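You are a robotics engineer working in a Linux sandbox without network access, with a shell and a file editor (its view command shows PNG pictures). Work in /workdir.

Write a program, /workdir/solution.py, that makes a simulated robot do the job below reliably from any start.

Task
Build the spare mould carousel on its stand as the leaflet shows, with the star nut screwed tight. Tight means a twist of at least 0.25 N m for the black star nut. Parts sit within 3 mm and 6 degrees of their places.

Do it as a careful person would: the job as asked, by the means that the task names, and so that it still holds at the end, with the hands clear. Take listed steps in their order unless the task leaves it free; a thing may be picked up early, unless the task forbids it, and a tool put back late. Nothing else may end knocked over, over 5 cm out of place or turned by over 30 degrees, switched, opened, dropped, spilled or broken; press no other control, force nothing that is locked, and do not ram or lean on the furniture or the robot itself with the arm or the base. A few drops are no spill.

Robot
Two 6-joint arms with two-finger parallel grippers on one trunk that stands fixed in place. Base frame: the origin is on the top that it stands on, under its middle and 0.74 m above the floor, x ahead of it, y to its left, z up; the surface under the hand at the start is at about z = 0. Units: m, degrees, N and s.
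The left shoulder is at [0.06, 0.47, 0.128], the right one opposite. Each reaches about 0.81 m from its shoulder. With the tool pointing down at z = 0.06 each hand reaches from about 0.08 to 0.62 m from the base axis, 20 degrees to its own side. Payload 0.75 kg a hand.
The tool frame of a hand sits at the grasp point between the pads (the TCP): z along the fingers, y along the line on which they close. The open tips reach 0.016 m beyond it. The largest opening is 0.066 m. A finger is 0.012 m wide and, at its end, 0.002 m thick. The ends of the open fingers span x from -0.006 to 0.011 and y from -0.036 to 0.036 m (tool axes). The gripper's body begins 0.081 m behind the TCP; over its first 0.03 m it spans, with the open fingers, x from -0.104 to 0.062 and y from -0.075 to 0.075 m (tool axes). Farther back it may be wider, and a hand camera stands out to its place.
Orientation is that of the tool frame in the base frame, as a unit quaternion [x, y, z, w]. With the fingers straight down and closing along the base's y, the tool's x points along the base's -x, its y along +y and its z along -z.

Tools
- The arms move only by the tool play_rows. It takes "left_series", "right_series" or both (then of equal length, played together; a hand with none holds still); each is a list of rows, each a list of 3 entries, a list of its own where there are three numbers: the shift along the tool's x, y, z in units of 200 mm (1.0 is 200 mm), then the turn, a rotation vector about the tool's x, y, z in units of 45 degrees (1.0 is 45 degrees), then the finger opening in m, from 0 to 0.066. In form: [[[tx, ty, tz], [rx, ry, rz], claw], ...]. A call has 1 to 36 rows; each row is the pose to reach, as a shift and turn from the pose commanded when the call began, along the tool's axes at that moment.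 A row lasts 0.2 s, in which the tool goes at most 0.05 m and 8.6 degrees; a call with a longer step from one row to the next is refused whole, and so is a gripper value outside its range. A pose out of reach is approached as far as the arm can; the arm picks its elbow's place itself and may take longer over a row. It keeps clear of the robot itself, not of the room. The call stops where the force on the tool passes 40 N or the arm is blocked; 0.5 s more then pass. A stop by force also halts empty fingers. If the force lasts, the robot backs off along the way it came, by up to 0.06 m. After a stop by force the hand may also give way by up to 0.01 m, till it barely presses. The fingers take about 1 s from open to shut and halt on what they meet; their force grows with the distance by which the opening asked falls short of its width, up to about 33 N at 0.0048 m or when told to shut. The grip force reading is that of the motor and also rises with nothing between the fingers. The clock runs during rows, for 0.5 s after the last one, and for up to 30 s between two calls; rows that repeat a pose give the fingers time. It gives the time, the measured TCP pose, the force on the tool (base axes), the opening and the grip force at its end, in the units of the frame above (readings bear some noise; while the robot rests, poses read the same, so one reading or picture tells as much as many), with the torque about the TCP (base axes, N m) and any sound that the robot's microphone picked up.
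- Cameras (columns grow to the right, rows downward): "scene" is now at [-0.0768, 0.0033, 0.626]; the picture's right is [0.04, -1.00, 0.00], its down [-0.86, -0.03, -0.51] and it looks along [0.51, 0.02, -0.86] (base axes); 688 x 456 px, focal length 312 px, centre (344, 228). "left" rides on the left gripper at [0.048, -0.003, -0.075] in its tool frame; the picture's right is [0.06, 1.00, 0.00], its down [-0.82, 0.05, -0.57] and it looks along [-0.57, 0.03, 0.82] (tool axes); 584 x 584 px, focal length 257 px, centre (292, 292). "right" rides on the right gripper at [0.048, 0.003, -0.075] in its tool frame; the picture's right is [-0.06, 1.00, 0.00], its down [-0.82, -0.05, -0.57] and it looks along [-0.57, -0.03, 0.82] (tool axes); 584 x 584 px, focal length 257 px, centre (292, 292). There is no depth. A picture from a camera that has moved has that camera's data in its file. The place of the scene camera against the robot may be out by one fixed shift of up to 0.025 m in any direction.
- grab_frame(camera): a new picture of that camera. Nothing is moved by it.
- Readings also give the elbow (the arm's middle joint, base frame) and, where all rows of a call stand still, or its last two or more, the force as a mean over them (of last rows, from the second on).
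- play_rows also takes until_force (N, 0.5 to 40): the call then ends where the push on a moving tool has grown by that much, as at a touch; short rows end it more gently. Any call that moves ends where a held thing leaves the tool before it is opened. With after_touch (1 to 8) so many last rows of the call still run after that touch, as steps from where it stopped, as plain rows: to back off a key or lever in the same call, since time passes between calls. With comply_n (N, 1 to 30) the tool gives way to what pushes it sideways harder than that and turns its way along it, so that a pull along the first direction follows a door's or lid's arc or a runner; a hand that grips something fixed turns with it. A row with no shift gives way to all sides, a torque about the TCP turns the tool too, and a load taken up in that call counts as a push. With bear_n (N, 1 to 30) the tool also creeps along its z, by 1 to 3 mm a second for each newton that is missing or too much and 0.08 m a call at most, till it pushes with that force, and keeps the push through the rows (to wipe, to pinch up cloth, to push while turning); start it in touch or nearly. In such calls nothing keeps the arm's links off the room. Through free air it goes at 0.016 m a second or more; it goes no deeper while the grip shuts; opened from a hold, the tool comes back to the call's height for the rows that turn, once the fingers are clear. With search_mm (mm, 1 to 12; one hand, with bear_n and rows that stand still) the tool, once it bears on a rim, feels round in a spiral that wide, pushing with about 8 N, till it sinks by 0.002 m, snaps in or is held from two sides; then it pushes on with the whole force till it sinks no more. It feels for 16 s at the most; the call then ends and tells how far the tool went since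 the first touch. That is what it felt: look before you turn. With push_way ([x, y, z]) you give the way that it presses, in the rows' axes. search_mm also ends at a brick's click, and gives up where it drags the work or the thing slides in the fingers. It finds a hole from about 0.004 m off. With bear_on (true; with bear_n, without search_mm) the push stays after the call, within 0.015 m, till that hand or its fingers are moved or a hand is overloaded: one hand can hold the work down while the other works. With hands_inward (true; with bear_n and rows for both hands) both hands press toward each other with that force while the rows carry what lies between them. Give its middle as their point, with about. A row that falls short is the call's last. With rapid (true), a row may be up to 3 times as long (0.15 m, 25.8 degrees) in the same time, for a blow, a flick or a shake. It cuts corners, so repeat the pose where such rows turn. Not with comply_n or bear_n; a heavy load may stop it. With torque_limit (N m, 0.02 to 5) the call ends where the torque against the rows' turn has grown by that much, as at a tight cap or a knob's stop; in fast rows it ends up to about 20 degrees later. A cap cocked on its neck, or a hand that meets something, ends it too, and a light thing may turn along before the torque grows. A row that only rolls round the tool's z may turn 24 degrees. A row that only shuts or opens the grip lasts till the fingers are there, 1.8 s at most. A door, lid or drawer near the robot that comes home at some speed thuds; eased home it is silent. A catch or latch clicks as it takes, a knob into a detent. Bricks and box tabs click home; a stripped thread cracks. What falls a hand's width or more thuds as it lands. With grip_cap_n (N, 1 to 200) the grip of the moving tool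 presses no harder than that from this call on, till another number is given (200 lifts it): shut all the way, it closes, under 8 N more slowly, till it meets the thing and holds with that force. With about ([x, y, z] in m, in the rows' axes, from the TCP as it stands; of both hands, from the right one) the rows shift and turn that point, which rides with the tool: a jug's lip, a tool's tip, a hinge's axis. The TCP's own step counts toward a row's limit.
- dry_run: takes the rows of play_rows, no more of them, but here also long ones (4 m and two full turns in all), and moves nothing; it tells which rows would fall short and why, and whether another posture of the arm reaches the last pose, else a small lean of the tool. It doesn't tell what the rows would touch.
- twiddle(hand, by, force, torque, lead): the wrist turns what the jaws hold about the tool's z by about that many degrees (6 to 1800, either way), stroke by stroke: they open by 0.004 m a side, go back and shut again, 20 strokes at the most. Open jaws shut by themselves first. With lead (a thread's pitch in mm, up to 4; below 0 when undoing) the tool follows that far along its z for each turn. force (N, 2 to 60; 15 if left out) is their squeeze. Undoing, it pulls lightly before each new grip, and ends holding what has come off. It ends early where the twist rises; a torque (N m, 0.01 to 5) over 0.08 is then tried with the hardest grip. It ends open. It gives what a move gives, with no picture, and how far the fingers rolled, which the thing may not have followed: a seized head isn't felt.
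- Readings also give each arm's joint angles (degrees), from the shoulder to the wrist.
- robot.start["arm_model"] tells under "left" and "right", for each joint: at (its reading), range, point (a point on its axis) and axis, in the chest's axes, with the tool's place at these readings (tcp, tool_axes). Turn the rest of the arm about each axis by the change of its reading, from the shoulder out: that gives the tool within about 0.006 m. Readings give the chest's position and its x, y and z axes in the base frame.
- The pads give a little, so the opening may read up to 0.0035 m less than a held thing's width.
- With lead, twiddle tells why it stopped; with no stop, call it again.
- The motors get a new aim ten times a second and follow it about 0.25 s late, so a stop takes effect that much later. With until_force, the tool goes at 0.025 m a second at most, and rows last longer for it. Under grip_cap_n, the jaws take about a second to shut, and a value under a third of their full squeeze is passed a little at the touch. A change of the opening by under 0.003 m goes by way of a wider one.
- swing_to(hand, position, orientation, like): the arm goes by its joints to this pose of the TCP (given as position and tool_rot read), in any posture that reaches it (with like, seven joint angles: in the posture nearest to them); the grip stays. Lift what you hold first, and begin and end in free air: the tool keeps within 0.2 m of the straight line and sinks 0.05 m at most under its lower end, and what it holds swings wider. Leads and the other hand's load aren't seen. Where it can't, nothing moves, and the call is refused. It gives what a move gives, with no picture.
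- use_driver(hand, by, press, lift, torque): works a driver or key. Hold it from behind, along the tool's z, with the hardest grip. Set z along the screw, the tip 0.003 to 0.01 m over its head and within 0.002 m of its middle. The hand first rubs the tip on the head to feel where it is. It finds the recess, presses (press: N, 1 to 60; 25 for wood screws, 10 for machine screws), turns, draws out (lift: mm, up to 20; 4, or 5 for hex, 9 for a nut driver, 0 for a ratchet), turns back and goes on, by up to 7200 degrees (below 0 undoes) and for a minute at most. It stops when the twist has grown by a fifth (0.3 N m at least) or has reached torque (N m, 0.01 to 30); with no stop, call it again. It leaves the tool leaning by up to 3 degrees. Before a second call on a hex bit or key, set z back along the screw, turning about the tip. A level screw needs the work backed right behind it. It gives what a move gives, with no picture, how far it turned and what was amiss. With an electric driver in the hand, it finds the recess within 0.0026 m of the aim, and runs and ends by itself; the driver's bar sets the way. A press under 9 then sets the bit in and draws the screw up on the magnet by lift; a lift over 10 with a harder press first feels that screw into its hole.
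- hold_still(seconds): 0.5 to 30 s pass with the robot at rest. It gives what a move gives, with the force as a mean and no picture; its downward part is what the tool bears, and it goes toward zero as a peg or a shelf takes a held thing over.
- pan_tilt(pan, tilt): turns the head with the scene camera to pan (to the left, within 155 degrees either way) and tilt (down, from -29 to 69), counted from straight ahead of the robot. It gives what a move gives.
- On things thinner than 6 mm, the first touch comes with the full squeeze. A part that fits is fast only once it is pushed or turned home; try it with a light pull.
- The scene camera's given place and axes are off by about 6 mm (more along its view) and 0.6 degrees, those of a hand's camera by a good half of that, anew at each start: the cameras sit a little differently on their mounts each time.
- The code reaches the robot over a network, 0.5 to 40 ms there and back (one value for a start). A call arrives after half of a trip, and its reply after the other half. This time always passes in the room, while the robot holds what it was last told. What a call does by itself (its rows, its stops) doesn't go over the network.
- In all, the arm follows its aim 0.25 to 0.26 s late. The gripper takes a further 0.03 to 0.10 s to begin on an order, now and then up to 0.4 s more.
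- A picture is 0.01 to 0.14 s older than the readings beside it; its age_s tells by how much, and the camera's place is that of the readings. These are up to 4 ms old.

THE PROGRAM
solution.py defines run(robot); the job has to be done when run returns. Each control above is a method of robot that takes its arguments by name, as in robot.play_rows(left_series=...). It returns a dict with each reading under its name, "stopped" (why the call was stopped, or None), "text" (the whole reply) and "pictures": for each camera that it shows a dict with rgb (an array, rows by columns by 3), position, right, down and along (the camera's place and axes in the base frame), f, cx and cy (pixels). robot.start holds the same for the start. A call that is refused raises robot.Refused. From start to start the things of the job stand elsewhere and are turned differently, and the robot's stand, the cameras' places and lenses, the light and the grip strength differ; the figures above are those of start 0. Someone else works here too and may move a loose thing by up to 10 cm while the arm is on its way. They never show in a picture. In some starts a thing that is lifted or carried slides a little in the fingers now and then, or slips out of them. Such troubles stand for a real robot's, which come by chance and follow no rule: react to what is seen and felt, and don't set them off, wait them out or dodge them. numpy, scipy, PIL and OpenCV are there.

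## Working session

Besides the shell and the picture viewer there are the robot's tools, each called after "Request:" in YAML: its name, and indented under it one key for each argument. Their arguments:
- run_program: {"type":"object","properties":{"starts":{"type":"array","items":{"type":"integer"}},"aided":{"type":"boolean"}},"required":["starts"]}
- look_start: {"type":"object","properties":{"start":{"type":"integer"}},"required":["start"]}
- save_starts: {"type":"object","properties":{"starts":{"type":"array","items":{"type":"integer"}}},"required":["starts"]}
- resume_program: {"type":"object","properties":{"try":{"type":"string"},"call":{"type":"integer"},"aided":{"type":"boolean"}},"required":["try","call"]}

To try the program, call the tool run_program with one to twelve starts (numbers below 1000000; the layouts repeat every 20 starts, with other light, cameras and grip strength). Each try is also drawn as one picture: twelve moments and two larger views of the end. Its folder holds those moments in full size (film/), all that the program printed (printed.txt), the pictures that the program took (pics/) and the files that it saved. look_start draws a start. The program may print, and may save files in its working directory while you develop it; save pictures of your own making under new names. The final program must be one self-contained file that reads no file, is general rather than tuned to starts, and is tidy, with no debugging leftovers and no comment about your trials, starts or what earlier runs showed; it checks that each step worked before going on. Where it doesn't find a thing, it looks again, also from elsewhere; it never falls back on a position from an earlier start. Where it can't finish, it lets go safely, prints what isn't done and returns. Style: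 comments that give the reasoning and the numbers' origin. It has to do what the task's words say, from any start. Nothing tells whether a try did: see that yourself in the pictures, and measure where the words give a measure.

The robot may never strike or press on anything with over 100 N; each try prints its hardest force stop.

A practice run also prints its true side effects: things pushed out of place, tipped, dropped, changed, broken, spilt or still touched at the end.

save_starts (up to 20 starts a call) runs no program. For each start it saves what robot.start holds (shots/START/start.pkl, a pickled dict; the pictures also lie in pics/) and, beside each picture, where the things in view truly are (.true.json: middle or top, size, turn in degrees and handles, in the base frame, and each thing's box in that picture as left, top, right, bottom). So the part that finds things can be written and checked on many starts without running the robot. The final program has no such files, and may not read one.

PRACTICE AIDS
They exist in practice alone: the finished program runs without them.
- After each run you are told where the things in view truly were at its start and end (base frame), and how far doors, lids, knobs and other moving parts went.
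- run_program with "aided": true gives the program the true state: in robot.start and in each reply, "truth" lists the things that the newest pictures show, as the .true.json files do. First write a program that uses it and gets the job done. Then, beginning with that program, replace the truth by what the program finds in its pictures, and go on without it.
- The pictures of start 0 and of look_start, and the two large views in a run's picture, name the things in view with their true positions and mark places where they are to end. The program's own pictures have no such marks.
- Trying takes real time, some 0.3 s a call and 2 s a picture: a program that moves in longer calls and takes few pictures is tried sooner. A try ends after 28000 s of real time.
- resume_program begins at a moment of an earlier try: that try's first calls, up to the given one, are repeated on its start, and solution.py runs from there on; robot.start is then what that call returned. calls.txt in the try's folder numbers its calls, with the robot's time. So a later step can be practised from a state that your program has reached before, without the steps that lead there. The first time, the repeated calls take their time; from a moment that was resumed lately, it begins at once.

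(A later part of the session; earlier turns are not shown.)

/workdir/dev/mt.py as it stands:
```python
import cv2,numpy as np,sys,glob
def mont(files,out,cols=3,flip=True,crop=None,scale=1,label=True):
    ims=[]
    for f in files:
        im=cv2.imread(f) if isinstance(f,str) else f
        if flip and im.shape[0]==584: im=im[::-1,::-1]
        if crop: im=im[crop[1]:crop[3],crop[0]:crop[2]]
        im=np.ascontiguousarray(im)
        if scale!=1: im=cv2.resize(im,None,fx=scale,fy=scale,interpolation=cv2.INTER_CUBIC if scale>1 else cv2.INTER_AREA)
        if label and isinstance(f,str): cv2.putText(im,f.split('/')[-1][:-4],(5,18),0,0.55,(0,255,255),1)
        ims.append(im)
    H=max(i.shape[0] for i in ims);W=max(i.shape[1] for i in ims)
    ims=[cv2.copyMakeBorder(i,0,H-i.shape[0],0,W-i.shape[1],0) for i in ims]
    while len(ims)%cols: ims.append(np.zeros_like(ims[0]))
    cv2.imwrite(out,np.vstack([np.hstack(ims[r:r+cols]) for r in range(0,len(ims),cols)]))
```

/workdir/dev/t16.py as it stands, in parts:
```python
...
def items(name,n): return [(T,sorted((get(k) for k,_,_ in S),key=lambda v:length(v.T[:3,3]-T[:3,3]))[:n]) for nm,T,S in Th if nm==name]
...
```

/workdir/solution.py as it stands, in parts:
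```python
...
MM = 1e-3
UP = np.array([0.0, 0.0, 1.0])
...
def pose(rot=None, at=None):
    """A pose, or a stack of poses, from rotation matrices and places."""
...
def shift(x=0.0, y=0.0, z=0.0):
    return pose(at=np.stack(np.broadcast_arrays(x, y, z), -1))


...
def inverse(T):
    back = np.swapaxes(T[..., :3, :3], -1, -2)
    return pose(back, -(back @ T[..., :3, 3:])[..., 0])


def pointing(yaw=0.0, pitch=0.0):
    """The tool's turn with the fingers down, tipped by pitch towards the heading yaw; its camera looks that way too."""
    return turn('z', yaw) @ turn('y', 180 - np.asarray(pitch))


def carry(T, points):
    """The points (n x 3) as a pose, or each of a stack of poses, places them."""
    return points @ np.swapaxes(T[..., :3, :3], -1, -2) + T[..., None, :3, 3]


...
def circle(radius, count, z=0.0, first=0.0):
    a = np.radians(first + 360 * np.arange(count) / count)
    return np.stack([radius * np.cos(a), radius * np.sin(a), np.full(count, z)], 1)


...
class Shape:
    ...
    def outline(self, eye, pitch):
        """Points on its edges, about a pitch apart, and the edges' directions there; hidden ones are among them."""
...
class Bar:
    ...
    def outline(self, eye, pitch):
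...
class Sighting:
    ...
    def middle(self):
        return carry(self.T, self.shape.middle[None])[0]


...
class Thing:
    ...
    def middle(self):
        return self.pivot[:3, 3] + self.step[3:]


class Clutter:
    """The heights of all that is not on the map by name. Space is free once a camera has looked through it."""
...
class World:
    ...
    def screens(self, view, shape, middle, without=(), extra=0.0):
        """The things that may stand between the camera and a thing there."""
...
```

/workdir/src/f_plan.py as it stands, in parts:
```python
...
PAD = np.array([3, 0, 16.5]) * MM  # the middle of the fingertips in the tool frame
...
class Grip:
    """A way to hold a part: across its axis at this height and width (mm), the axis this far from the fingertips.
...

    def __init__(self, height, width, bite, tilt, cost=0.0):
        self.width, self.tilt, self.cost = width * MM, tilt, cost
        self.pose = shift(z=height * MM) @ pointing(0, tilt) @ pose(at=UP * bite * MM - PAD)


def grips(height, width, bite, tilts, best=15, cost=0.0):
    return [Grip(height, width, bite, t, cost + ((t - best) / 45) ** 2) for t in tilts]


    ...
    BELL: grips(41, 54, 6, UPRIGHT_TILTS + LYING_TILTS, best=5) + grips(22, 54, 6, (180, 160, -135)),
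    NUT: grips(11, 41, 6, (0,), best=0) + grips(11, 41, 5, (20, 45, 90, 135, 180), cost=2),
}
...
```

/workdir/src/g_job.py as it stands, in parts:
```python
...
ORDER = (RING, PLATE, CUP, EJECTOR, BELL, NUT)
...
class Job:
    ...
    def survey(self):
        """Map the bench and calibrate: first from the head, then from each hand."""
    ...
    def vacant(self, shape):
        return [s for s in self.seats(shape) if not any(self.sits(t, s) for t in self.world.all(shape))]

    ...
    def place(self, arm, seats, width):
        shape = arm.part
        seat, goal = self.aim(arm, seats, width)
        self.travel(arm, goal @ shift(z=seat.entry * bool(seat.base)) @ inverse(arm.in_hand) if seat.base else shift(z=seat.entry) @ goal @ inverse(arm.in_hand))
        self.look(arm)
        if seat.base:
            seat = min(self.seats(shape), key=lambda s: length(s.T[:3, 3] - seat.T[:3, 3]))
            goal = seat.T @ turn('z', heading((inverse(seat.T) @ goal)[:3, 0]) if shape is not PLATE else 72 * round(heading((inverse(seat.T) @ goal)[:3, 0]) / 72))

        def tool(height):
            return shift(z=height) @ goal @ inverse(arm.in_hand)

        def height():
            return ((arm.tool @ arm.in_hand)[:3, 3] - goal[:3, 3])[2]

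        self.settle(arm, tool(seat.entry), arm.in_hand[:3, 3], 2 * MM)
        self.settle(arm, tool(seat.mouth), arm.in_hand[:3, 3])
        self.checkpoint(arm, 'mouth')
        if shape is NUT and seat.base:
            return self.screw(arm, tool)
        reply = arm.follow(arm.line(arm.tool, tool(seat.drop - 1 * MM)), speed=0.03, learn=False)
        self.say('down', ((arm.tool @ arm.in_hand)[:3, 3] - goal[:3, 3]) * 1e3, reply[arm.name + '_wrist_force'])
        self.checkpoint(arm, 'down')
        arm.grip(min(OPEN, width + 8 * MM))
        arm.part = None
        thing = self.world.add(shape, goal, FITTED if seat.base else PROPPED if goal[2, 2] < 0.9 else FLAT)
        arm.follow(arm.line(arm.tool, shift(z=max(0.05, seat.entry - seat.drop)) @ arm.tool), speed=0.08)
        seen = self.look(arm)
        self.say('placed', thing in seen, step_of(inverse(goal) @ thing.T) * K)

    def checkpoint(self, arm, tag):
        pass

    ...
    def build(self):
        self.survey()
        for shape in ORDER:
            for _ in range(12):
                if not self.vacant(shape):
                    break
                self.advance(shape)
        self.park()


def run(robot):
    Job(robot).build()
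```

```bash
cd /workdir/runs/010_start0; ls; cat log.txt
```

```text
calls.pkl
calls.txt
film
film.png
log.txt
o006.jpg
o008.jpg
o010.jpg
o012.jpg
o015.jpg
o018.jpg
o020.jpg
o022.jpg
o025.jpg
o028.jpg
o037.jpg
o042.jpg
o044.jpg
o053.jpg
o060.jpg
o063.jpg
pics
printed.txt
solution.py
v006.pkl
v008.pkl
v010.pkl
v012.pkl
v015.pkl
v018.pkl
v020.pkl
v022.pkl
v025.pkl
v028.pkl
v037.pkl
v042.pkl
v044.pkl
v053.pkl
v060.pkl
v063.pkl
  6   look scene step [-0.26  0.05 -0.04  0.17  0.75 10.17]  | map 16
  8   look left step [-0.    0.01 -0.   -0.03 -0.02  0.  ] st8/1 nu8/1 | map 16
 10   look left step [-0.01 -0.01 -0.02 -0.04  0.1  -0.02]  | map 16
 12   look left step [ 0.03  0.   -0.03 -0.09 -0.08 -0.16]  | map 16
 15   look left step [ 0.06 -0.05  0.03 -0.23 -0.28  0.15] pl9/1 | map 16
 18   look right step [-0.01  0.    0.   -0.01 -0.04 -0.  ] mo9/1 mo9/1 | map 16
 20   look right step [-0.05 -0.02  0.03 -0.16  0.16  0.03] ra10/1 | map 16
 22   look right step [-0.04  0.   -0.01  0.06  0.2   0.06] ra9/2 | map 16
 25   look right step [ 0.02  0.02 -0.01 -0.08 -0.1   0.11] mo9/1 ej6/1 ej7/1 | map 16
 26 PLAN cup mould [ 0.42 -0.02  0.02] right tilt 15 cost 0.8297 [ 0.54 -0.36  0.  ]
 28   look right step [-0.   -0.01  0.03  0.39  0.04  0.33] st8/4 mo9/1 | map 16
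 28 pick cup mould moved [-0.5   0.22 -0.06] room 1.5387256995094172
 30 settled 2 [-0.48 -0.52  0.43]
 33 settled 2 [ 0.49 -0.99 -1.51]
 34 grip 0.0549 33.3
 37 held (0.9041394335511983, 1.0, array([-0.09, -0.03,  0.03, -0.34, -0.47,  0.24]))
 37   look right step [0. 0. 0. 0. 0. 0.]  | map 15
 37 settled 0 [-1.15  0.69 -0.29]
 38 settled 1 [ 0.23  0.6  -0.27]
 39 down [0.59 0.58 0.44] [3.7, -0.1, 0.5]
 42   look right step [ 0.01 -0.02  0.   -0.24 -0.04  0.09] ej6/1 mo8/0 | map 16
 42 placed True [-0.   -0.03  0.06  1.15  1.34  0.01]
 42 PLAN cup mould [0.2  0.02 0.02] right tilt 15 cost 0.7118 [ 0.08 -0.1   0.  ]
 44   look right step [ 0.    0.06 -0.08  0.03  0.05  0.17] st9/1 mo9/0 ej6/1 | map 16
 44 pick cup mould moved [ 0.12 -0.01  0.06] room 1.600049373173285
 45 settled 1 [ 0.35 -0.12  1.86]
 49 settled 3 [ 0.6  -0.17 -0.31]
 50 grip 0.0548 32.8
 53 held (0.9172113289760349, 0.9692307692307692, array([-0.08, -0.02,  0.01, -0.2 , -0.45, -0.18]))
 53   look right step [-0.    0.09  0.    0.17 -0.06 -0.12] mo9/0 ej8/1 | map 15
 53 settled 0 [-0.18 -1.34 -1.35]
 56 settled 3 [-0.63 -0.08 -0.94]
 57 down [-0.82  0.55  0.27] [-0.8, -2.1, -1.2]
 60   look right step [ 0.02  0.05 -0.    0.18 -0.04 -0.23] mo9/1 ej7/3 mo8/0 | map 16
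 60 placed True [-0.02 -0.01  3.43 -1.07  0.47  0.03]
 60 PLAN star nut [0.39 0.16 0.01] left tilt 0 cost 0.6107 [0.36 0.3  0.  ]
 63   look left step [ 0.01  0.13 -0.11  0.49 -0.39  0.05] nu8/0 | map 16
 63 pick star nut moved [ 0.6  -0.67 -0.  ] room 1.2722947534125586
 64 settled 1 [-0.65 -0.6   1.32]
 65 settled 0 [ 0.34 -0.74  0.15]
 66 grip 0.0454 32.6
 66 Traceback (most recent call last):
  File "solution.py", line 1687, in run
    try: job.build()
         ~~~~~~~~~^^
  File "solution.py", line 1650, in build
    self.advance(shape)
    ~~~~~~~~~~~~^^^^^^^
  File "solution.py", line 1633, in advance
    return self.carry_out(plan)
           ~~~~~~~~~~~~~~^^^^^^
  File "solution.py", line 1598, in carry_out
    self.pick(plan)
    ~~~~~~~~~^^^^^^
  File "solution.py", line 1543, in pick
    raise Trouble(f'the fingers did not close on the {shape.name}')
<run_path>.Trouble: the fingers did not close on the star nut

 66 [-0.23  0.2   0.07 -0.38 -0.73  3.59  0.   -0.02 -0.    0.03  0.06  0.  ] [ 0.03 -0.27 -0.09 -0.07 -0.14  0.07] [0.11 0.47 0.4  0.1  0.18 0.04]
 66 [-0.13 -0.07 -0.01  0.85 -1.37 -0.13  0.    0.01 -0.   -0.   -0.07  0.  ] [ 0.1  -0.08 -0.05 -0.11 -0.13  0.16] [0.12 0.57 0.33 0.09 0.13 0.07]
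 66 cpu 34.09
```

View /workdir/runs/010_start0/film.png

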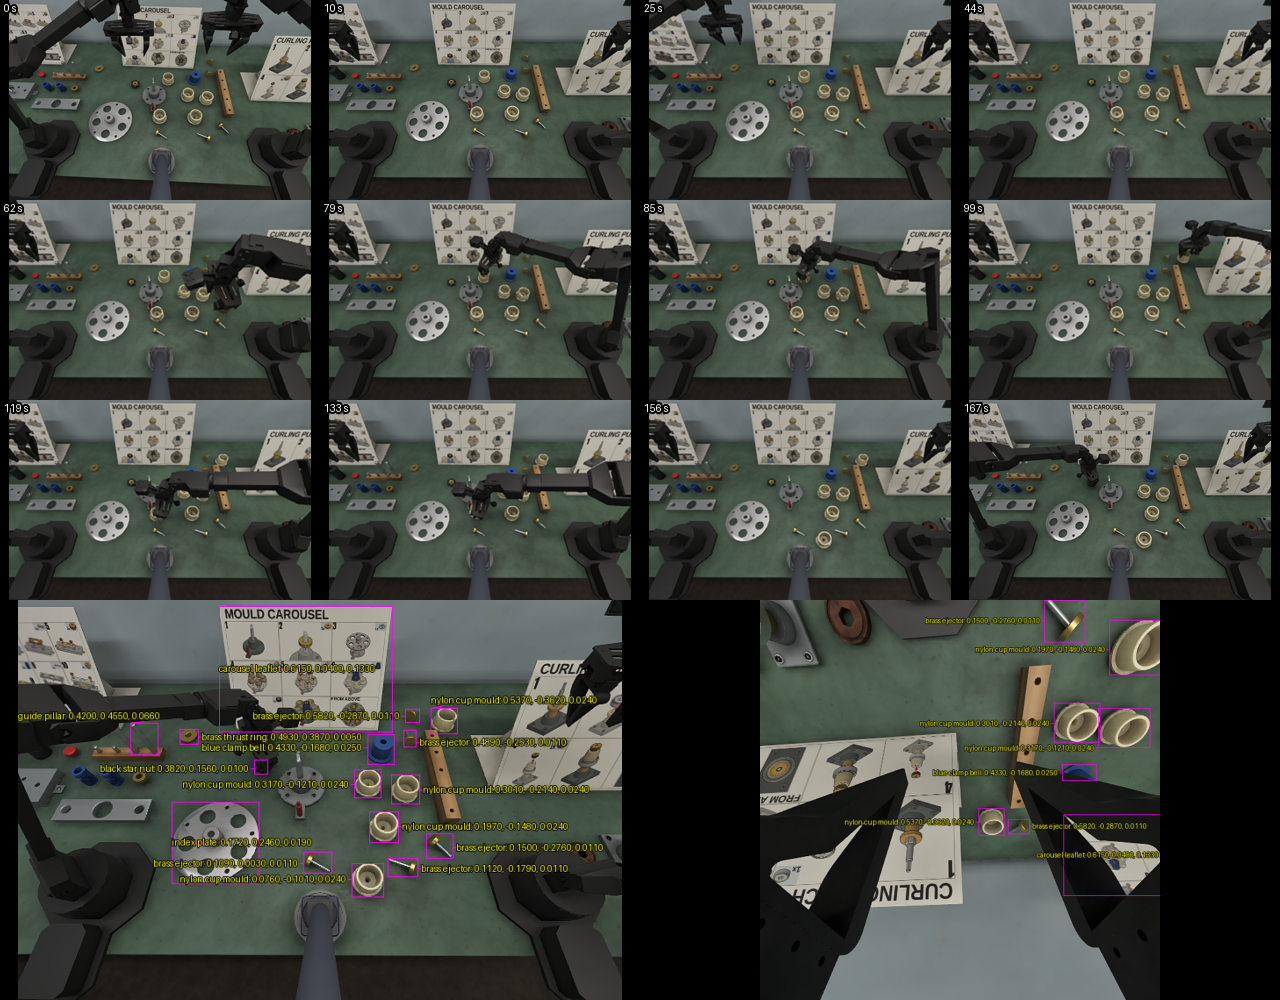

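```bash
cd /workdir; df -h /workdir | tail -1; du -sh runs; cat > dev/dbg.py <<'EOF'
import pickle,time,traceback,sys,gzip
K=np.r_[[57.3]*3,[1e3]*3]
np.set_printoptions(precision=2,suppress=True,linewidth=220,legacy='1.25')
class Spy:
    def __init__(s,robot): s._r=robot; s.start=robot.start; s.Refused=robot.Refused; s.n=0; s.truth=None; s.t=0; s.calls=[]
    def __getattr__(s,name):
        f=getattr(s._r,name)
        def g(**k):
            s.n+=1
            try: r=f(**k)
            except s.Refused as e: say('   REFUSED',name,str(e)[:300]); raise
            s.truth=r.get('truth') or s.truth; s.t=r.get('time_s',s.t)
            s.calls.append((name,k,{a:b for a,b in r.items() if a!='pictures'}))
            rest=' / '.join(l for l in r['text'].split('\n') if l.strip() and not l.startswith(('left_','right_','chest','head','time_s')))
            if name not in('play_rows','grab_frame','swing_to','hold_still','pan_tilt') or r.get('stopped') or 'sound' in r.get('text','') or 'microphone' in rest or any(o in k for o in('bear_n','torque_limit')):
                say('   >>',name,{a:b for a,b in k.items() if 'series' not in a},r.get('stopped'),'|',rest[:600])
            return r
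        return g
LOG=open('log.txt','w'); SPY=[None]
def say(*w): print('%3d'%SPY[0].n,*[('%.4g'%x if isinstance(x,(float,np.floating)) else x) for x in w],file=LOG,flush=True)
def _say(self,*w): say(*w)
Job.say=_say
def _noted(self,view,seen):
    im=view.rgb[:,:,::-1].copy(); w=self.world
    for sh,T,col,ot in [(t.shape,t.T,(255,0,255) if t in seen else (0,0,255),w.screens(view,t.shape,t.middle,[t])) for t in w.things]+[(s,T,(255,255,0),()) for s,T in view.held]:
        if carry(inverse(view.T)@T,sh.middle[None])[0,2]<.02: continue
        for u in view.outline(sh,T,ot,pitch=5)[1]: cv2.circle(im,tuple((u*16).astype(int).tolist()),10,col,-1,cv2.LINE_AA,4)
    cv2.imwrite('o%03d.jpg'%SPY[0].n,im,[1,90])
    pickle.dump(dict(T=view.T,f=view.f,bench=view.bench,tool=view.tool,opening=view.opening,held=[(s.name,T) for s,T in view.held],things=[(t.shape.name,t.T,t in seen) for t in w.things],truth=SPY[0].truth,name=view.arm.name if view.arm else 'scene',mount=view.arm.mount if view.arm else None),open('v%03d.pkl'%SPY[0].n,'wb'))
    say('  look',view.arm.name if view.arm else 'scene','step',view.step*K,' '.join('%s%d/%.0f'%(t.shape.name.split()[-1][:2],s.edges*10,s.miss) for t,s in seen.items() if s.range<.3),'| map',len(w.things))
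Job.noted=_noted
def _names(): return {id(v):k for k,v in globals().items() if isinstance(v,(Shape,Bar)) or (isinstance(v,type) and v.__module__==Job.__module__)}
def save(job,tag=''):
    names=_names(); c=job.world.clutter
    class P(pickle.Pickler):
        def persistent_id(s,o):
            if o is job.robot: return '@robot'
            if o is c.points: return '@points'
            if o is c.field and o is not None: return '@none'
            return names.get(id(o))
    with gzip.open('s%03d%s.pkl'%(SPY[0].n,tag),'wb',1) as f: P(f).dump(job)
def load(path,robot):
    class U(pickle.Unpickler):
        def persistent_load(s,k): return robot if k=='@robot' else Clutter().points if k=='@points' else None if k=='@none' else globals()[k]
    return U(gzip.open(path,'rb')).load()
def _checkpoint(self,tag=''): save(self,tag)
Job.checkpoint=_checkpoint
RESUME=None; EXPERIMENT=None
def run(robot):
    SPY[0]=spy=Spy(robot); t=time.process_time()
    if RESUME: job=load(RESUME,spy); spy.n=int(RESUME.split('/')[-1][1:4])
    else: job=Job(spy)
    try:
        if EXPERIMENT: EXPERIMENT(job)
        elif RESUME: job.work()
        else: job.build()
    except Exception: say(traceback.format_exc()); print('EXC',traceback.format_exc()[-200:])
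    for a in job.arms: say(a.errors[:12],a.bias,a.friction)
    say('cpu',time.process_time()-t,'time',spy.t)
    pickle.dump(spy.calls,open('calls.pkl','wb'))
EOF
cat > build.py <<'EOF'
import glob,sys
files=sorted(glob.glob('/workdir/src/[a-x]_*.py'))
text=''.join(open(f).read() for f in files)
for extra in sys.argv[1:]:
    if extra.endswith('.pkl'): text+='\nRESUME=%r\n'%('/workdir/runs/'+extra)
    else: text+='\n\n'+open('/workdir/dev/'+extra).read()
open('/workdir/solution.py','w').write(text)
compile(text,'solution.py','exec')
print(len(text.splitlines()),'lines')
EOF
python3 - <<'EOF'
import re
p='/workdir/src/f_plan.py'; s=open(p).read()
s=s.replace("NUT: grips(11, 41, 6, (0,), best=0) + grips(11, 41, 5, (20, 45, 90, 135, 180), cost=2),","NUT: [Grip(11, 45, 6, 0, centre=0)] + grips(11, 45, 5, (20, 45, 90, 135, 180), cost=2),")
s=s.replace("""    def __init__(self, height, width, bite, tilt, cost=0.0):
        self.width, self.tilt, self.cost = width * MM, tilt, cost
        self.pose = shift(z=height * MM) @ pointing(0, tilt) @ pose(at=UP * bite * MM - PAD)""","""    def __init__(self, height, width, bite, tilt, cost=0.0, centre=PAD[0]):
        self.width, self.tilt, self.cost = width * MM, tilt, cost
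        self.pose = shift(z=height * MM) @ pointing(0, tilt) @ shift(-centre, 0, bite * MM - PAD[2])""")
open(p,'w').write(s)
p='/workdir/src/g_job.py'; s=open(p).read()
s=s.replace("self.checkpoint(arm, 'mouth')","self.checkpoint('mouth')").replace("        self.checkpoint(arm, 'down')\n","").replace("def checkpoint(self, arm, tag):","def checkpoint(self, tag=''):")
s=s.replace("""        self.survey()
        for shape in ORDER:
            for _ in range(12):
                if not self.vacant(shape):
                    break
""","""        self.survey()
        self.work()

    def work(self):
        for shape in ORDER:
            for _ in range(12):
                if not self.vacant(shape):
                    break
                self.checkpoint()
""")
open(p,'w').write(s)
EOF
python3 build.py dbg.py
```

```text
/dev/vda        252G  2.0G   80G   3% /
282M	runs
1720 lines
```

Request:
run_program:
  starts: [0]
  aided: true

```text
start 0: the program ran to its end; ended at 559 s after 228 calls; force stops 0; side effects: set ejector2 is still touched; picture: runs/011_start0/film.png
truly, at the start (base frame, m): brass thrust ring middle [0.493, 0.387, 0.005], turned -124.0 degrees; index plate middle [0.172, 0.246, 0.019], turned 10.0 degrees; nylon cup mould middle [0.415, -0.02, 0.024], turned -173.0 degrees; brass ejector middle [0.109, 0.003, 0.011], turned 154.0 degrees; nylon cup mould middle [0.197, -0.148, 0.024], turned -14.0 degrees; brass ejector middle [0.582, -0.287, 0.011], turned -127.0 degrees; nylon cup mould middle [0.317, -0.121, 0.024], turned -175.0 degrees; brass ejector middle [0.112, -0.179, 0.011], turned -26.0 degrees; nylon cup mould middle [0.301, -0.214, 0.024], turned 164.0 degrees; brass ejector middle [0.489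, -0.253, 0.011], turned -92.0 degrees; nylon cup mould middle [0.194, 0.016, 0.024], turned 98.0 degrees; brass ejector middle [0.15, -0.276, 0.011], turned 138.0 degrees; blue clamp bell middle [0.433, -0.168, 0.025], turned 120.0 degrees; black star nut middle [0.383, 0.156, 0.01], turned -58.0 degrees; carousel leaflet middle [0.615, 0.04, 0.133], turned -91.0 degrees; guide pillar middle [0.42, 0.455, 0.066], turned -90.0 degrees
truly, at the end (base frame, m): index plate middle [0.32, 0.05, 0.079], turned -17.0 degrees; nylon cup mould middle [0.34, 0.113, 0.084], turned -137.0 degrees; brass ejector middle [0.268, 0.01, 0.057], turned 75.0 degrees; nylon cup mould middle [0.268, 0.011, 0.084], turned 19.0 degrees; brass ejector middle [0.341, -0.012, 0.145], turned -107.0 degrees; nylon cup mould middle [0.266, 0.089, 0.084], turned 156.0 degrees; brass ejector middle [0.112, -0.179, 0.011], turned -26.0 degrees; nylon cup mould middle [0.386, 0.051, 0.084], turned 132.0 degrees; brass ejector middle [0.489, -0.253, 0.011], turned -92.0 degrees; nylon cup mould middle [0.341, -0.012, 0.084], turned 126.0 degrees; brass ejector middle [0.386, 0.051, 0.057], turned 152.0 degrees; blue clamp bell middle [0.433, -0.168, 0.025], turned 120.0 degrees; black star nut middle [0.356, 0.299, 0.01], turned -45.0 degrees; guide pillar middle [0.42, 0.455, 0.066], turned -90.0 degrees; carousel leaflet middle [0.615, 0.04, 0.133], turned -91.0 degrees; guide pillar middle [0.42, 0.505, 0.066], turned -90.0 degrees
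EXC ~~~~~~~~~~~^^^^^^^^^^^
  File "solution.py", line 1355, in measure_held
    raise Trouble(f'the {arm.part.name} is not seen in the fingers')
<run_path>.Trouble: the ejector is not seen in the fingers
```

```bash
cd /workdir/runs/011_start0; sed -n '28,$p' log.txt | cut -c1-190 | grep -v settled
```

```text
 50 grip 0.0545 32.7
 53 held (0.9565217391304348, 0.9701492537313433, array([ 0.02, -0.24,  0.08, -0.12, -0.12, -0.29]))
 53   look right step [ 0.08  0.06 -0.06  0.21  0.35 -0.41] mo9/1 | map 14
 57 down [0.27 0.17 0.62] [-1.0, -4.8, -1.4]
 60   look right step [ 0.01  0.03 -0.03  0.09  0.04 -0.13] mo8/1 ej7/2 mo9/0 | map 15
 60 placed True [-0.01  0.   -1.14  0.5   0.5   0.02]
 60 PLAN star nut [0.39 0.16 0.01] left tilt 0 cost 0.6069 [0.36 0.3  0.  ]
 63   look left step [-0.01  0.1  -0.07  0.56 -0.35  0.05] nu8/1 | map 15
 63 pick star nut moved [ 0.56 -0.68  0.03] room 1.2730369277126152
 68 grip 0.0455 33.1
 71 held (0.8578431372549019, 0.8333333333333333, array([-0.05,  0.3 , -0.12, -0.93, -0.02, -0.16]))
 71   look left step [0. 0. 0. 0. 0. 0.]  | map 14
 73 down [-0.53 -0.12 -0.78] [0.0, 0.1, -2.1]
 76   look left step [-0.    0.09  0.01  0.39  0.06 -0.44] ri8/1 nu8/0 | map 15
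 76 placed True [ 0.   -0.    0.07  0.76  0.38  0.01]
 76 PLAN thrust ring [0.5  0.39 0.  ] left tilt 12 cost 2.524 final
 79   look left step [-0.    0.02  0.    0.16  0.23 -0.43] ri8/1 | map 15
 79 pick thrust ring moved [ 0.04  0.49 -0.12] room 0.8451122687787582
 82 grip 0.0489 33.1
 85 held (0.7603686635944701, 1.0, array([ 0.55, -0.52,  0.11,  0.58,  0.22, -0.16]))
 85   look left step [ 0.04  0.08  0.22 -0.08 -0.7  -0.06] st7/2 mo9/1 | map 14
 90 down [-0.46 -0.66  1.78] [-1.3, 1.0, -1.5]
 93   look left step [ 0.07 -0.01  0.12  0.3  -0.46  0.02] st7/1 mo9/0 ri9/0 | map 15
 93 placed True [-0.22 -0.14  0.01  0.22  0.27 -1.23]
 93 PLAN index plate [0.17 0.25 0.02] left tilt 0 cost 0.2792 final
 95   look left step [ 0.03  0.08  0.    0.68 -0.37 -0.17] pl8/1 | map 15
 95 pick index plate moved [-0.92 -0.07  0.  ] room 2.5085143083889085
 98 grip 0.0397 32.6
101 held (0.7662141779788839, 1.0, array([-0.09,  0.09, -0.13, -0.19, -0.04,  0.69]))
101   look left step [ 0.26 -0.06 -0.04 -0.1   0.17  0.36]  | map 14
104 down [-0.54 -0.4   1.98] [-0.2, -1.9, -0.9]
107   look left step [ 0.07 -0.02  0.03 -0.21 -0.09  0.4 ] pl8/0 | map 16
107 placed True [ 0.05 -0.11 -0.72  0.26 -0.24  0.79]
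107 PLAN cup mould [ 0.16 -0.06  0.02] left tilt 15 cost 0.2047 final
109   look left step [ 0.13  0.08 -0.    0.11 -0.91  0.43] ej7/1 mo9/1 | map 16
109 pick cup mould moved [-0.   -0.04  0.09] room 1.7364736505144314
112 grip 0.0549 33.4
115 held (0.8997821350762527, 0.9375, array([-0.16,  0.24,  0.13, -0.28,  0.24,  0.87]))
115   look left step [ 0.01  0.03 -0.03  0.1   0.01  0.31] be10/1 mo9/0 mo9/0 pl8/1 | map 15
117 down [ 0.91 -0.92  4.71] [2.7, -5.7, 8.8]
120   look left step [ 0.02  0.02  0.05 -0.09  0.21  0.29] mo9/1 mo9/0 pl8/2 mo9/0 | map 16
120 placed True [ 0.16 -0.01  0.05  0.49  0.51  0.56]
120 PLAN cup mould [ 0.2  -0.15  0.02] left tilt 30 cost 0.4674 final
122   look left step [ 0.05  0.04  0.01  0.04 -0.77  0.29] mo9/1 mo9/1 mo9/1 ej10/1 ej7/1 | map 16
122 pick cup mould moved [ 0.05  0.03 -0.02] room 2.5277337743438943
127 grip 0.0549 32.7
130 held (0.9423076923076923, 0.9464285714285714, array([-0.03,  0.1 ,  0.07, -0.26,  0.22,  0.49]))
130   look left step [ 0.13 -0.04 -0.03  0.33 -0.27  0.3 ] pl7/1 | map 15
132 down [ 0.24 -0.6   0.13] [0.6, -3.0, 0.4]
135   look left step [ 0.06 -0.02  0.02 -0.46  0.22  0.24] mo9/1 pl7/2 mo9/1 mo9/0 | map 16
135 placed True [ 0.17  0.09  0.26  0.03 -0.67  0.64]
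135 PLAN cup mould [ 0.54 -0.36  0.02] right tilt 30 cost 1.469 final
138   look right step [ 0.    0.01  0.01 -0.15  0.17 -0.33] ej7/1 mo5/1 | map 16
138 pick cup mould moved [ 0.36 -0.16 -0.09] room 1.4966220105790728
141 grip 0.0545 33
145 held (0.8880778588807786, 1.0, array([ 0.06, -0.19, -0.01, -0.45,  0.12,  0.57]))
145   look right step [0. 0. 0. 0. 0. 0.]  | map 15
148 down [0.82 1.24 5.19] [1.6, 5.2, 8.7]
151   look right step [ 0.    0.05  0.01  0.23  0.01 -0.06] mo9/0 | map 16
151 placed True [ 0.02 -0.11 -0.22 -0.89 -0.13  0.3 ]
151 PLAN cup mould [ 0.32 -0.12  0.02] right tilt 15 cost 1.482 final
153   look right step [ 0.06 -0.01  0.01 -0.02  0.05  0.16] st5/18 be7/5 mo8/1 mo9/1 mo10/1 | map 16
153 pick cup mould moved [ 0.09 -0.11 -0.01] room 2.241526012712439
156 grip 0.0551 32.7
159 held (0.9175704989154013, 0.9696969696969697, array([-0.19, -0.11,  0.06, -0.18, -0.03,  0.  ]))
159   look right step [ 0.02  0.01 -0.05 -0.4   0.12 -0.1 ] mo9/0 mo9/0 | map 15
166 down [0.42 0.29 0.46] [2.0, 6.2, 3.8]
169   look right step [ 0.01  0.03 -0.   -0.54  0.05  0.03] mo9/1 mo9/1 mo9/0 mo9/0 | map 16
169 placed True [-0.08  0.03  0.57  0.26  0.06  0.53]
169 PLAN cup mould [ 0.3  -0.21  0.02] right tilt 30 cost 2.215 final
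171   look right step [ 0.04 -0.05  0.08  0.11 -0.06 -0.09] be8/2 mo9/1 ej9/3 | map 16
171 pick cup mould moved [-0.02  0.04  0.06] room 1.2075046731158314
175 grip 0.0547 32.4
178 held (0.9299516908212561, 1.0, array([ 0.11, -0.1 ,  0.03,  0.19, -0.8 ,  0.18]))
178   look right step [-0.04  0.03 -0.03 -0.06 -0.01 -0.06] mo8/1 mo9/1 | map 15
186 down [0.36 1.04 4.84] [6.5, 8.1, 7.4]
189   look right step [-0.01  0.03  0.09 -0.14  0.07  0.3 ] mo9/1 mo9/1 mo9/0 | map 16
189 placed True [ 0.03 -0.18  0.39 -0.11  1.1   0.37]
189 PLAN ejector [ 0.15 -0.27  0.01] right tilt 35 cost 0.9622 final
191   look right step [ 0.01  0.04 -0.03  0.23 -0.04 -0.34] ra9/1 ej7/2 ej6/3 | map 16
191 pick ejector moved [-0.14 -0.01 -0.12] room 0.9131205831379899
194 grip 0.0318 32.9
197 held (0.9172932330827067, 0.625, array([-0.86, -1.04,  0.47,  1.61, -0.49, -0.07]))
197   look right step [ 0.09  0.05  0.03 -0.44  0.04  0.29] mo9/1 mo9/1 mo9/0 | map 15
201 down [ 0.09  1.58 37.55] [2.4, 2.1, -0.6]
204   look right step [ 0.01 -0.    0.02 -0.32  0.11  0.05] mo9/1 mo9/1 mo8/0 ej10/0 | map 16
204 placed True [-0.16  0.07 -6.48  0.6   0.06 -0.41]
204 PLAN ejector [0.11 0.   0.01] right tilt 65 cost 1.694 final
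206   look right step [-0.02  0.02  0.04  0.25  0.04  0.06] ej5/3 | map 16
206 pick ejector moved [ 0.    0.41 -0.61] room 1.520561838184912
210 grip 0.032 32.7
213 held (0.9627329192546584, 0.6193693693693694, array([ 0.89,  3.11, -0.1 , -1.05,  0.87, -0.21]))
213   look right step [ 0.03  0.01  0.23 -0.4   0.28  0.08] mo10/2 mo9/2 mo9/2 mo9/1 | map 15
216 down [ 0.32 -0.01 37.52] [0.1, 7.0, -0.5]
219   look right step [-0.03  0.01  0.12 -0.09  0.07  0.07] mo10/3 mo9/1 mo9/2 mo8/1 mo9/1 | map 16
219 placed False [0. 0. 0. 0. 0. 0.]
219 PLAN ejector [ 0.59 -0.28  0.01] right tilt 65 cost 1.991 final
222   look right step [ 0.03 -0.04 -0.03 -0.37 -0.04  0.  ] be9/4 ej5/7 ej7/1 | map 16
222 pick ejector moved [ 0.67 -0.02 -0.55] room 1.008512058390729
225 grip 0.0317 32.3
228 held (0.7080745341614907, 0.4745614035087719, array([-1.72, -6.09,  0.14, -1.45,  0.81,  1.08]))
228 Traceback (most recent call last):
  File "solution.py", line 1716, in run
    else: job.build()
          ~~~~~~~~~^^
  File "solution.py", line 1645, in build
    self.work()
    ~~~~~~~~~^^
  File "solution.py", line 1653, in work
    self.advance(shape)
    ~~~~~~~~~~~~^^^^^^^
  File "solution.py", line 1641, in advance
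    self.carry_out(plan)
    ~~~~~~~~~~~~~~^^^^^^
  File "solution.py", line 1598, in carry_out
    self.place(plan.arm, plan.seats, plan.grip.width)
    ~~~~~~~~~~^^^^^^^^^^^^^^^^^^^^^^^^^^^^^^^^^^^^^^^
  File "solution.py", line 1564, in place
    self.look(arm)
    ~~~~~~~~~^^^^^
  File "solution.py", line 1330, in look
    self.measure_held(view, arm)
    ~~~~~~~~~~~~~~~~~^^^^^^^^^^^
  File "solution.py", line 1355, in measure_held
    raise Trouble(f'the {arm.part.name} is not seen in the fingers')
<run_path>.Trouble: the ejector is not seen in the fingers

228 [-0.18 -0.06  0.26 -0.35 -0.84  3.64  0.    0.01  0.03 -0.05  0.33  0.  ] [ 0.16  0.02 -0.3  -0.01 -0.09  0.12] [0.14 0.65 0.38 0.12 0.14 0.11]
228 [-0.06 -0.   -0.03  0.82 -1.39 -0.22  0.    0.   -0.02 -0.09 -0.05  0.  ] [ 0.   -0.08 -0.32  0.08  0.21 -0.  ] [0.17 0.64 0.38 0.07 0.23 0.04]
228 cpu 115.3 time 559.2
```

View /workdir/runs/011_start0/film.png

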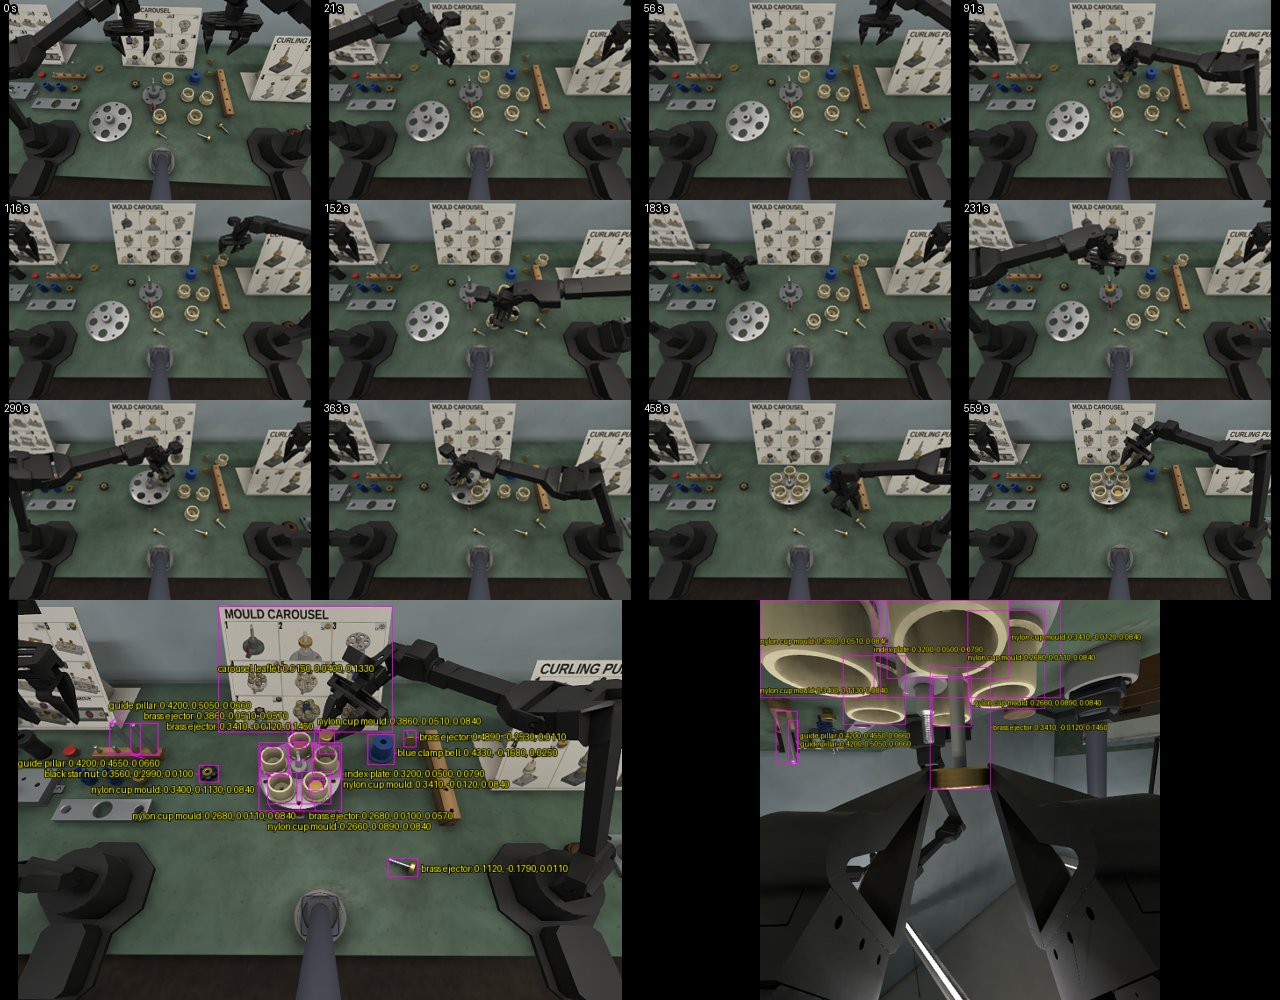

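```bash
cd /workdir/runs/011_start0; ls pics | tail -3; python3 -c "
import sys; sys.path.insert(0,'/workdir/dev')
from mt import mont
mont(['o191.jpg','o197.jpg','o204.jpg','o206.jpg','o213.jpg','o219.jpg'],'/workdir/view/a.png',scale=0.8)"; grep -c . calls.txt; sed -n '186,204p' calls.txt | cut -c1-150
```

```text
263_right.png
269_right.json
269_right.png
228
186 443.4 s play_rows
187 445.1 s play_rows
188 447.6 s play_rows
189 447.6 s grab_frame
190 457.6 s play_rows
191 457.6 s grab_frame
192 460.6 s play_rows
193 462.9 s play_rows
194 464.4 s play_rows
195 466.7 s play_rows
196 473.0 s play_rows
197 473.0 s grab_frame
198 476.8 s play_rows
199 479.1 s play_rows
200 480.7 s play_rows
201 483.4 s play_rows
202 484.6 s play_rows
203 487.2 s play_rows
204 487.2 s grab_frame
```

View /workdir/view/a.png

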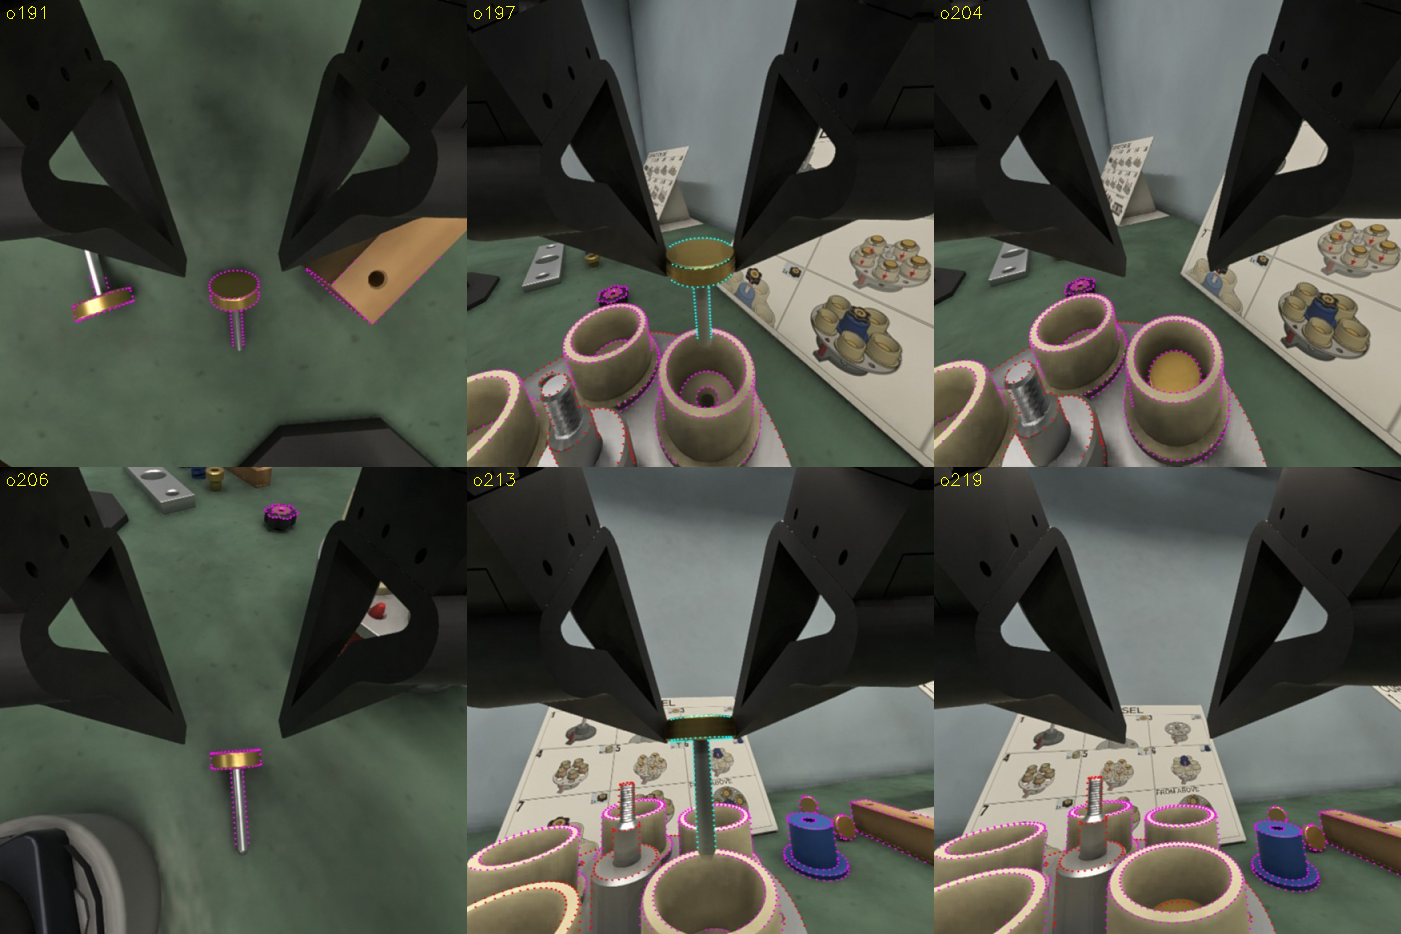

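```bash
cd /workdir; python3 - <<'EOF'
import pickle
c=pickle.load(open('runs/011_start0/calls.pkl','rb'))
print(c[116][2]['text']); print(c[116][2].keys())
print(c[0][0],c[0][2]['text'][:300])
print([ (t['name'],t) for t in c[218][2]['truth']][:3])
EOF
grep settled runs/011_start0/log.txt | awk '{print $3}' | sort | uniq -c
```

```text
time_s: 291.4
left_position: [0.3423, -0.0137, 0.1101]
left_tool_rot: [0.473, 0.871, -0.056, 0.117]
left_wrist_force: [2.7, -5.7, 8.8]
left_torque: [0.31, 0.35, 0.02]
left_width: 0.0549
left_grasp_force: 33.2
left_joint angles: [60.3, 32.8, 0.0, 65.8, -1.6, 66.6, 3.6]
left_elbow: [0.1645, 0.2867, 0.3487]
right_position: [0.2651, -0.4337, 0.2998]
right_tool_rot: [0.002, 1.0, -0.011, -0.009]
right_wrist_force: [-0.3, -0.4, 0.0]
right_torque: [0.01, 0.01, -0.02]
right_width: 0.0626
right_grasp_force: 0.0
right_joint angles: [10.9, -25.9, 0.0, 101.4, -1.0, 105.9, 10.9]
right_elbow: [-0.0163, -0.4849, 0.4256]
left joints allow a turn about the tool's z of: [180.0, -170.0]
chest position: [-0.0, -0.0001, 0.128]
chest axes: [[1.0, 0.0, 0.0001], [0.0, 1.0, 0.0], [-0.0001, 0.0, 1.0]]
head pan, tilt: [0.1, 60.1]
dict_keys(['stopped', 'text', 'time_s', 'left_position', 'left_tool_rot', 'left_wrist_force', 'left_torque', 'left_width', 'left_grasp_force', 'left_joint angles', 'left_elbow', 'right_position', 'right_tool_rot', 'right_wrist_force', 'right_torque', 'right_width', 'right_grasp_force', 'right_joint angles', 'right_elbow', "left joints allow a turn about the tool's z of", 'chest position', 'chest axes', 'head pan, tilt', 'truth'])
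swing_to time_s: 1.2
left_position: [0.3328, 0.1163, 0.2744]
left_tool_rot: [0.003, 1.0, 0.006, -0.005]
left_wrist_force: [-0.5, 1.6, -1.2]
left_torque: [-0.15, 0.01, -0.01]
left_width: 0.066
left_grasp_force: 0.1
left_joint angles: [52.3, 21.0, 0.0, 52.1, 0.0, 107.9, 52.0]
left_elbow: [0.1586, 0.3407, 0.386
[('brass thrust ring', {'name': 'brass thrust ring', 'centre': [0.32, 0.05, 0.055], 'size': [0.05, 0.05, 0.01], 'yaw': 143.0, 'tilt': 0, 'foot_top_z': [0.05, 0.06]}), ('index plate', {'name': 'index plate', 'centre': [0.32, 0.05, 0.079], 'size': [0.2, 0.2, 0.037], 'yaw': -17.0, 'tilt': 0, 'foot_top_z': [0.06, 0.097]}), ('nylon cup mould', {'name': 'nylon cup mould', 'centre': [0.34, 0.113, 0.084], 'size': [0.066, 0.066, 0.047], 'yaw': -137.0, 'tilt': 0, 'foot_top_z': [0.06, 0.107]})]
     13 0
     26 1
      7 2
      1 3
      1 4
      2 5
```

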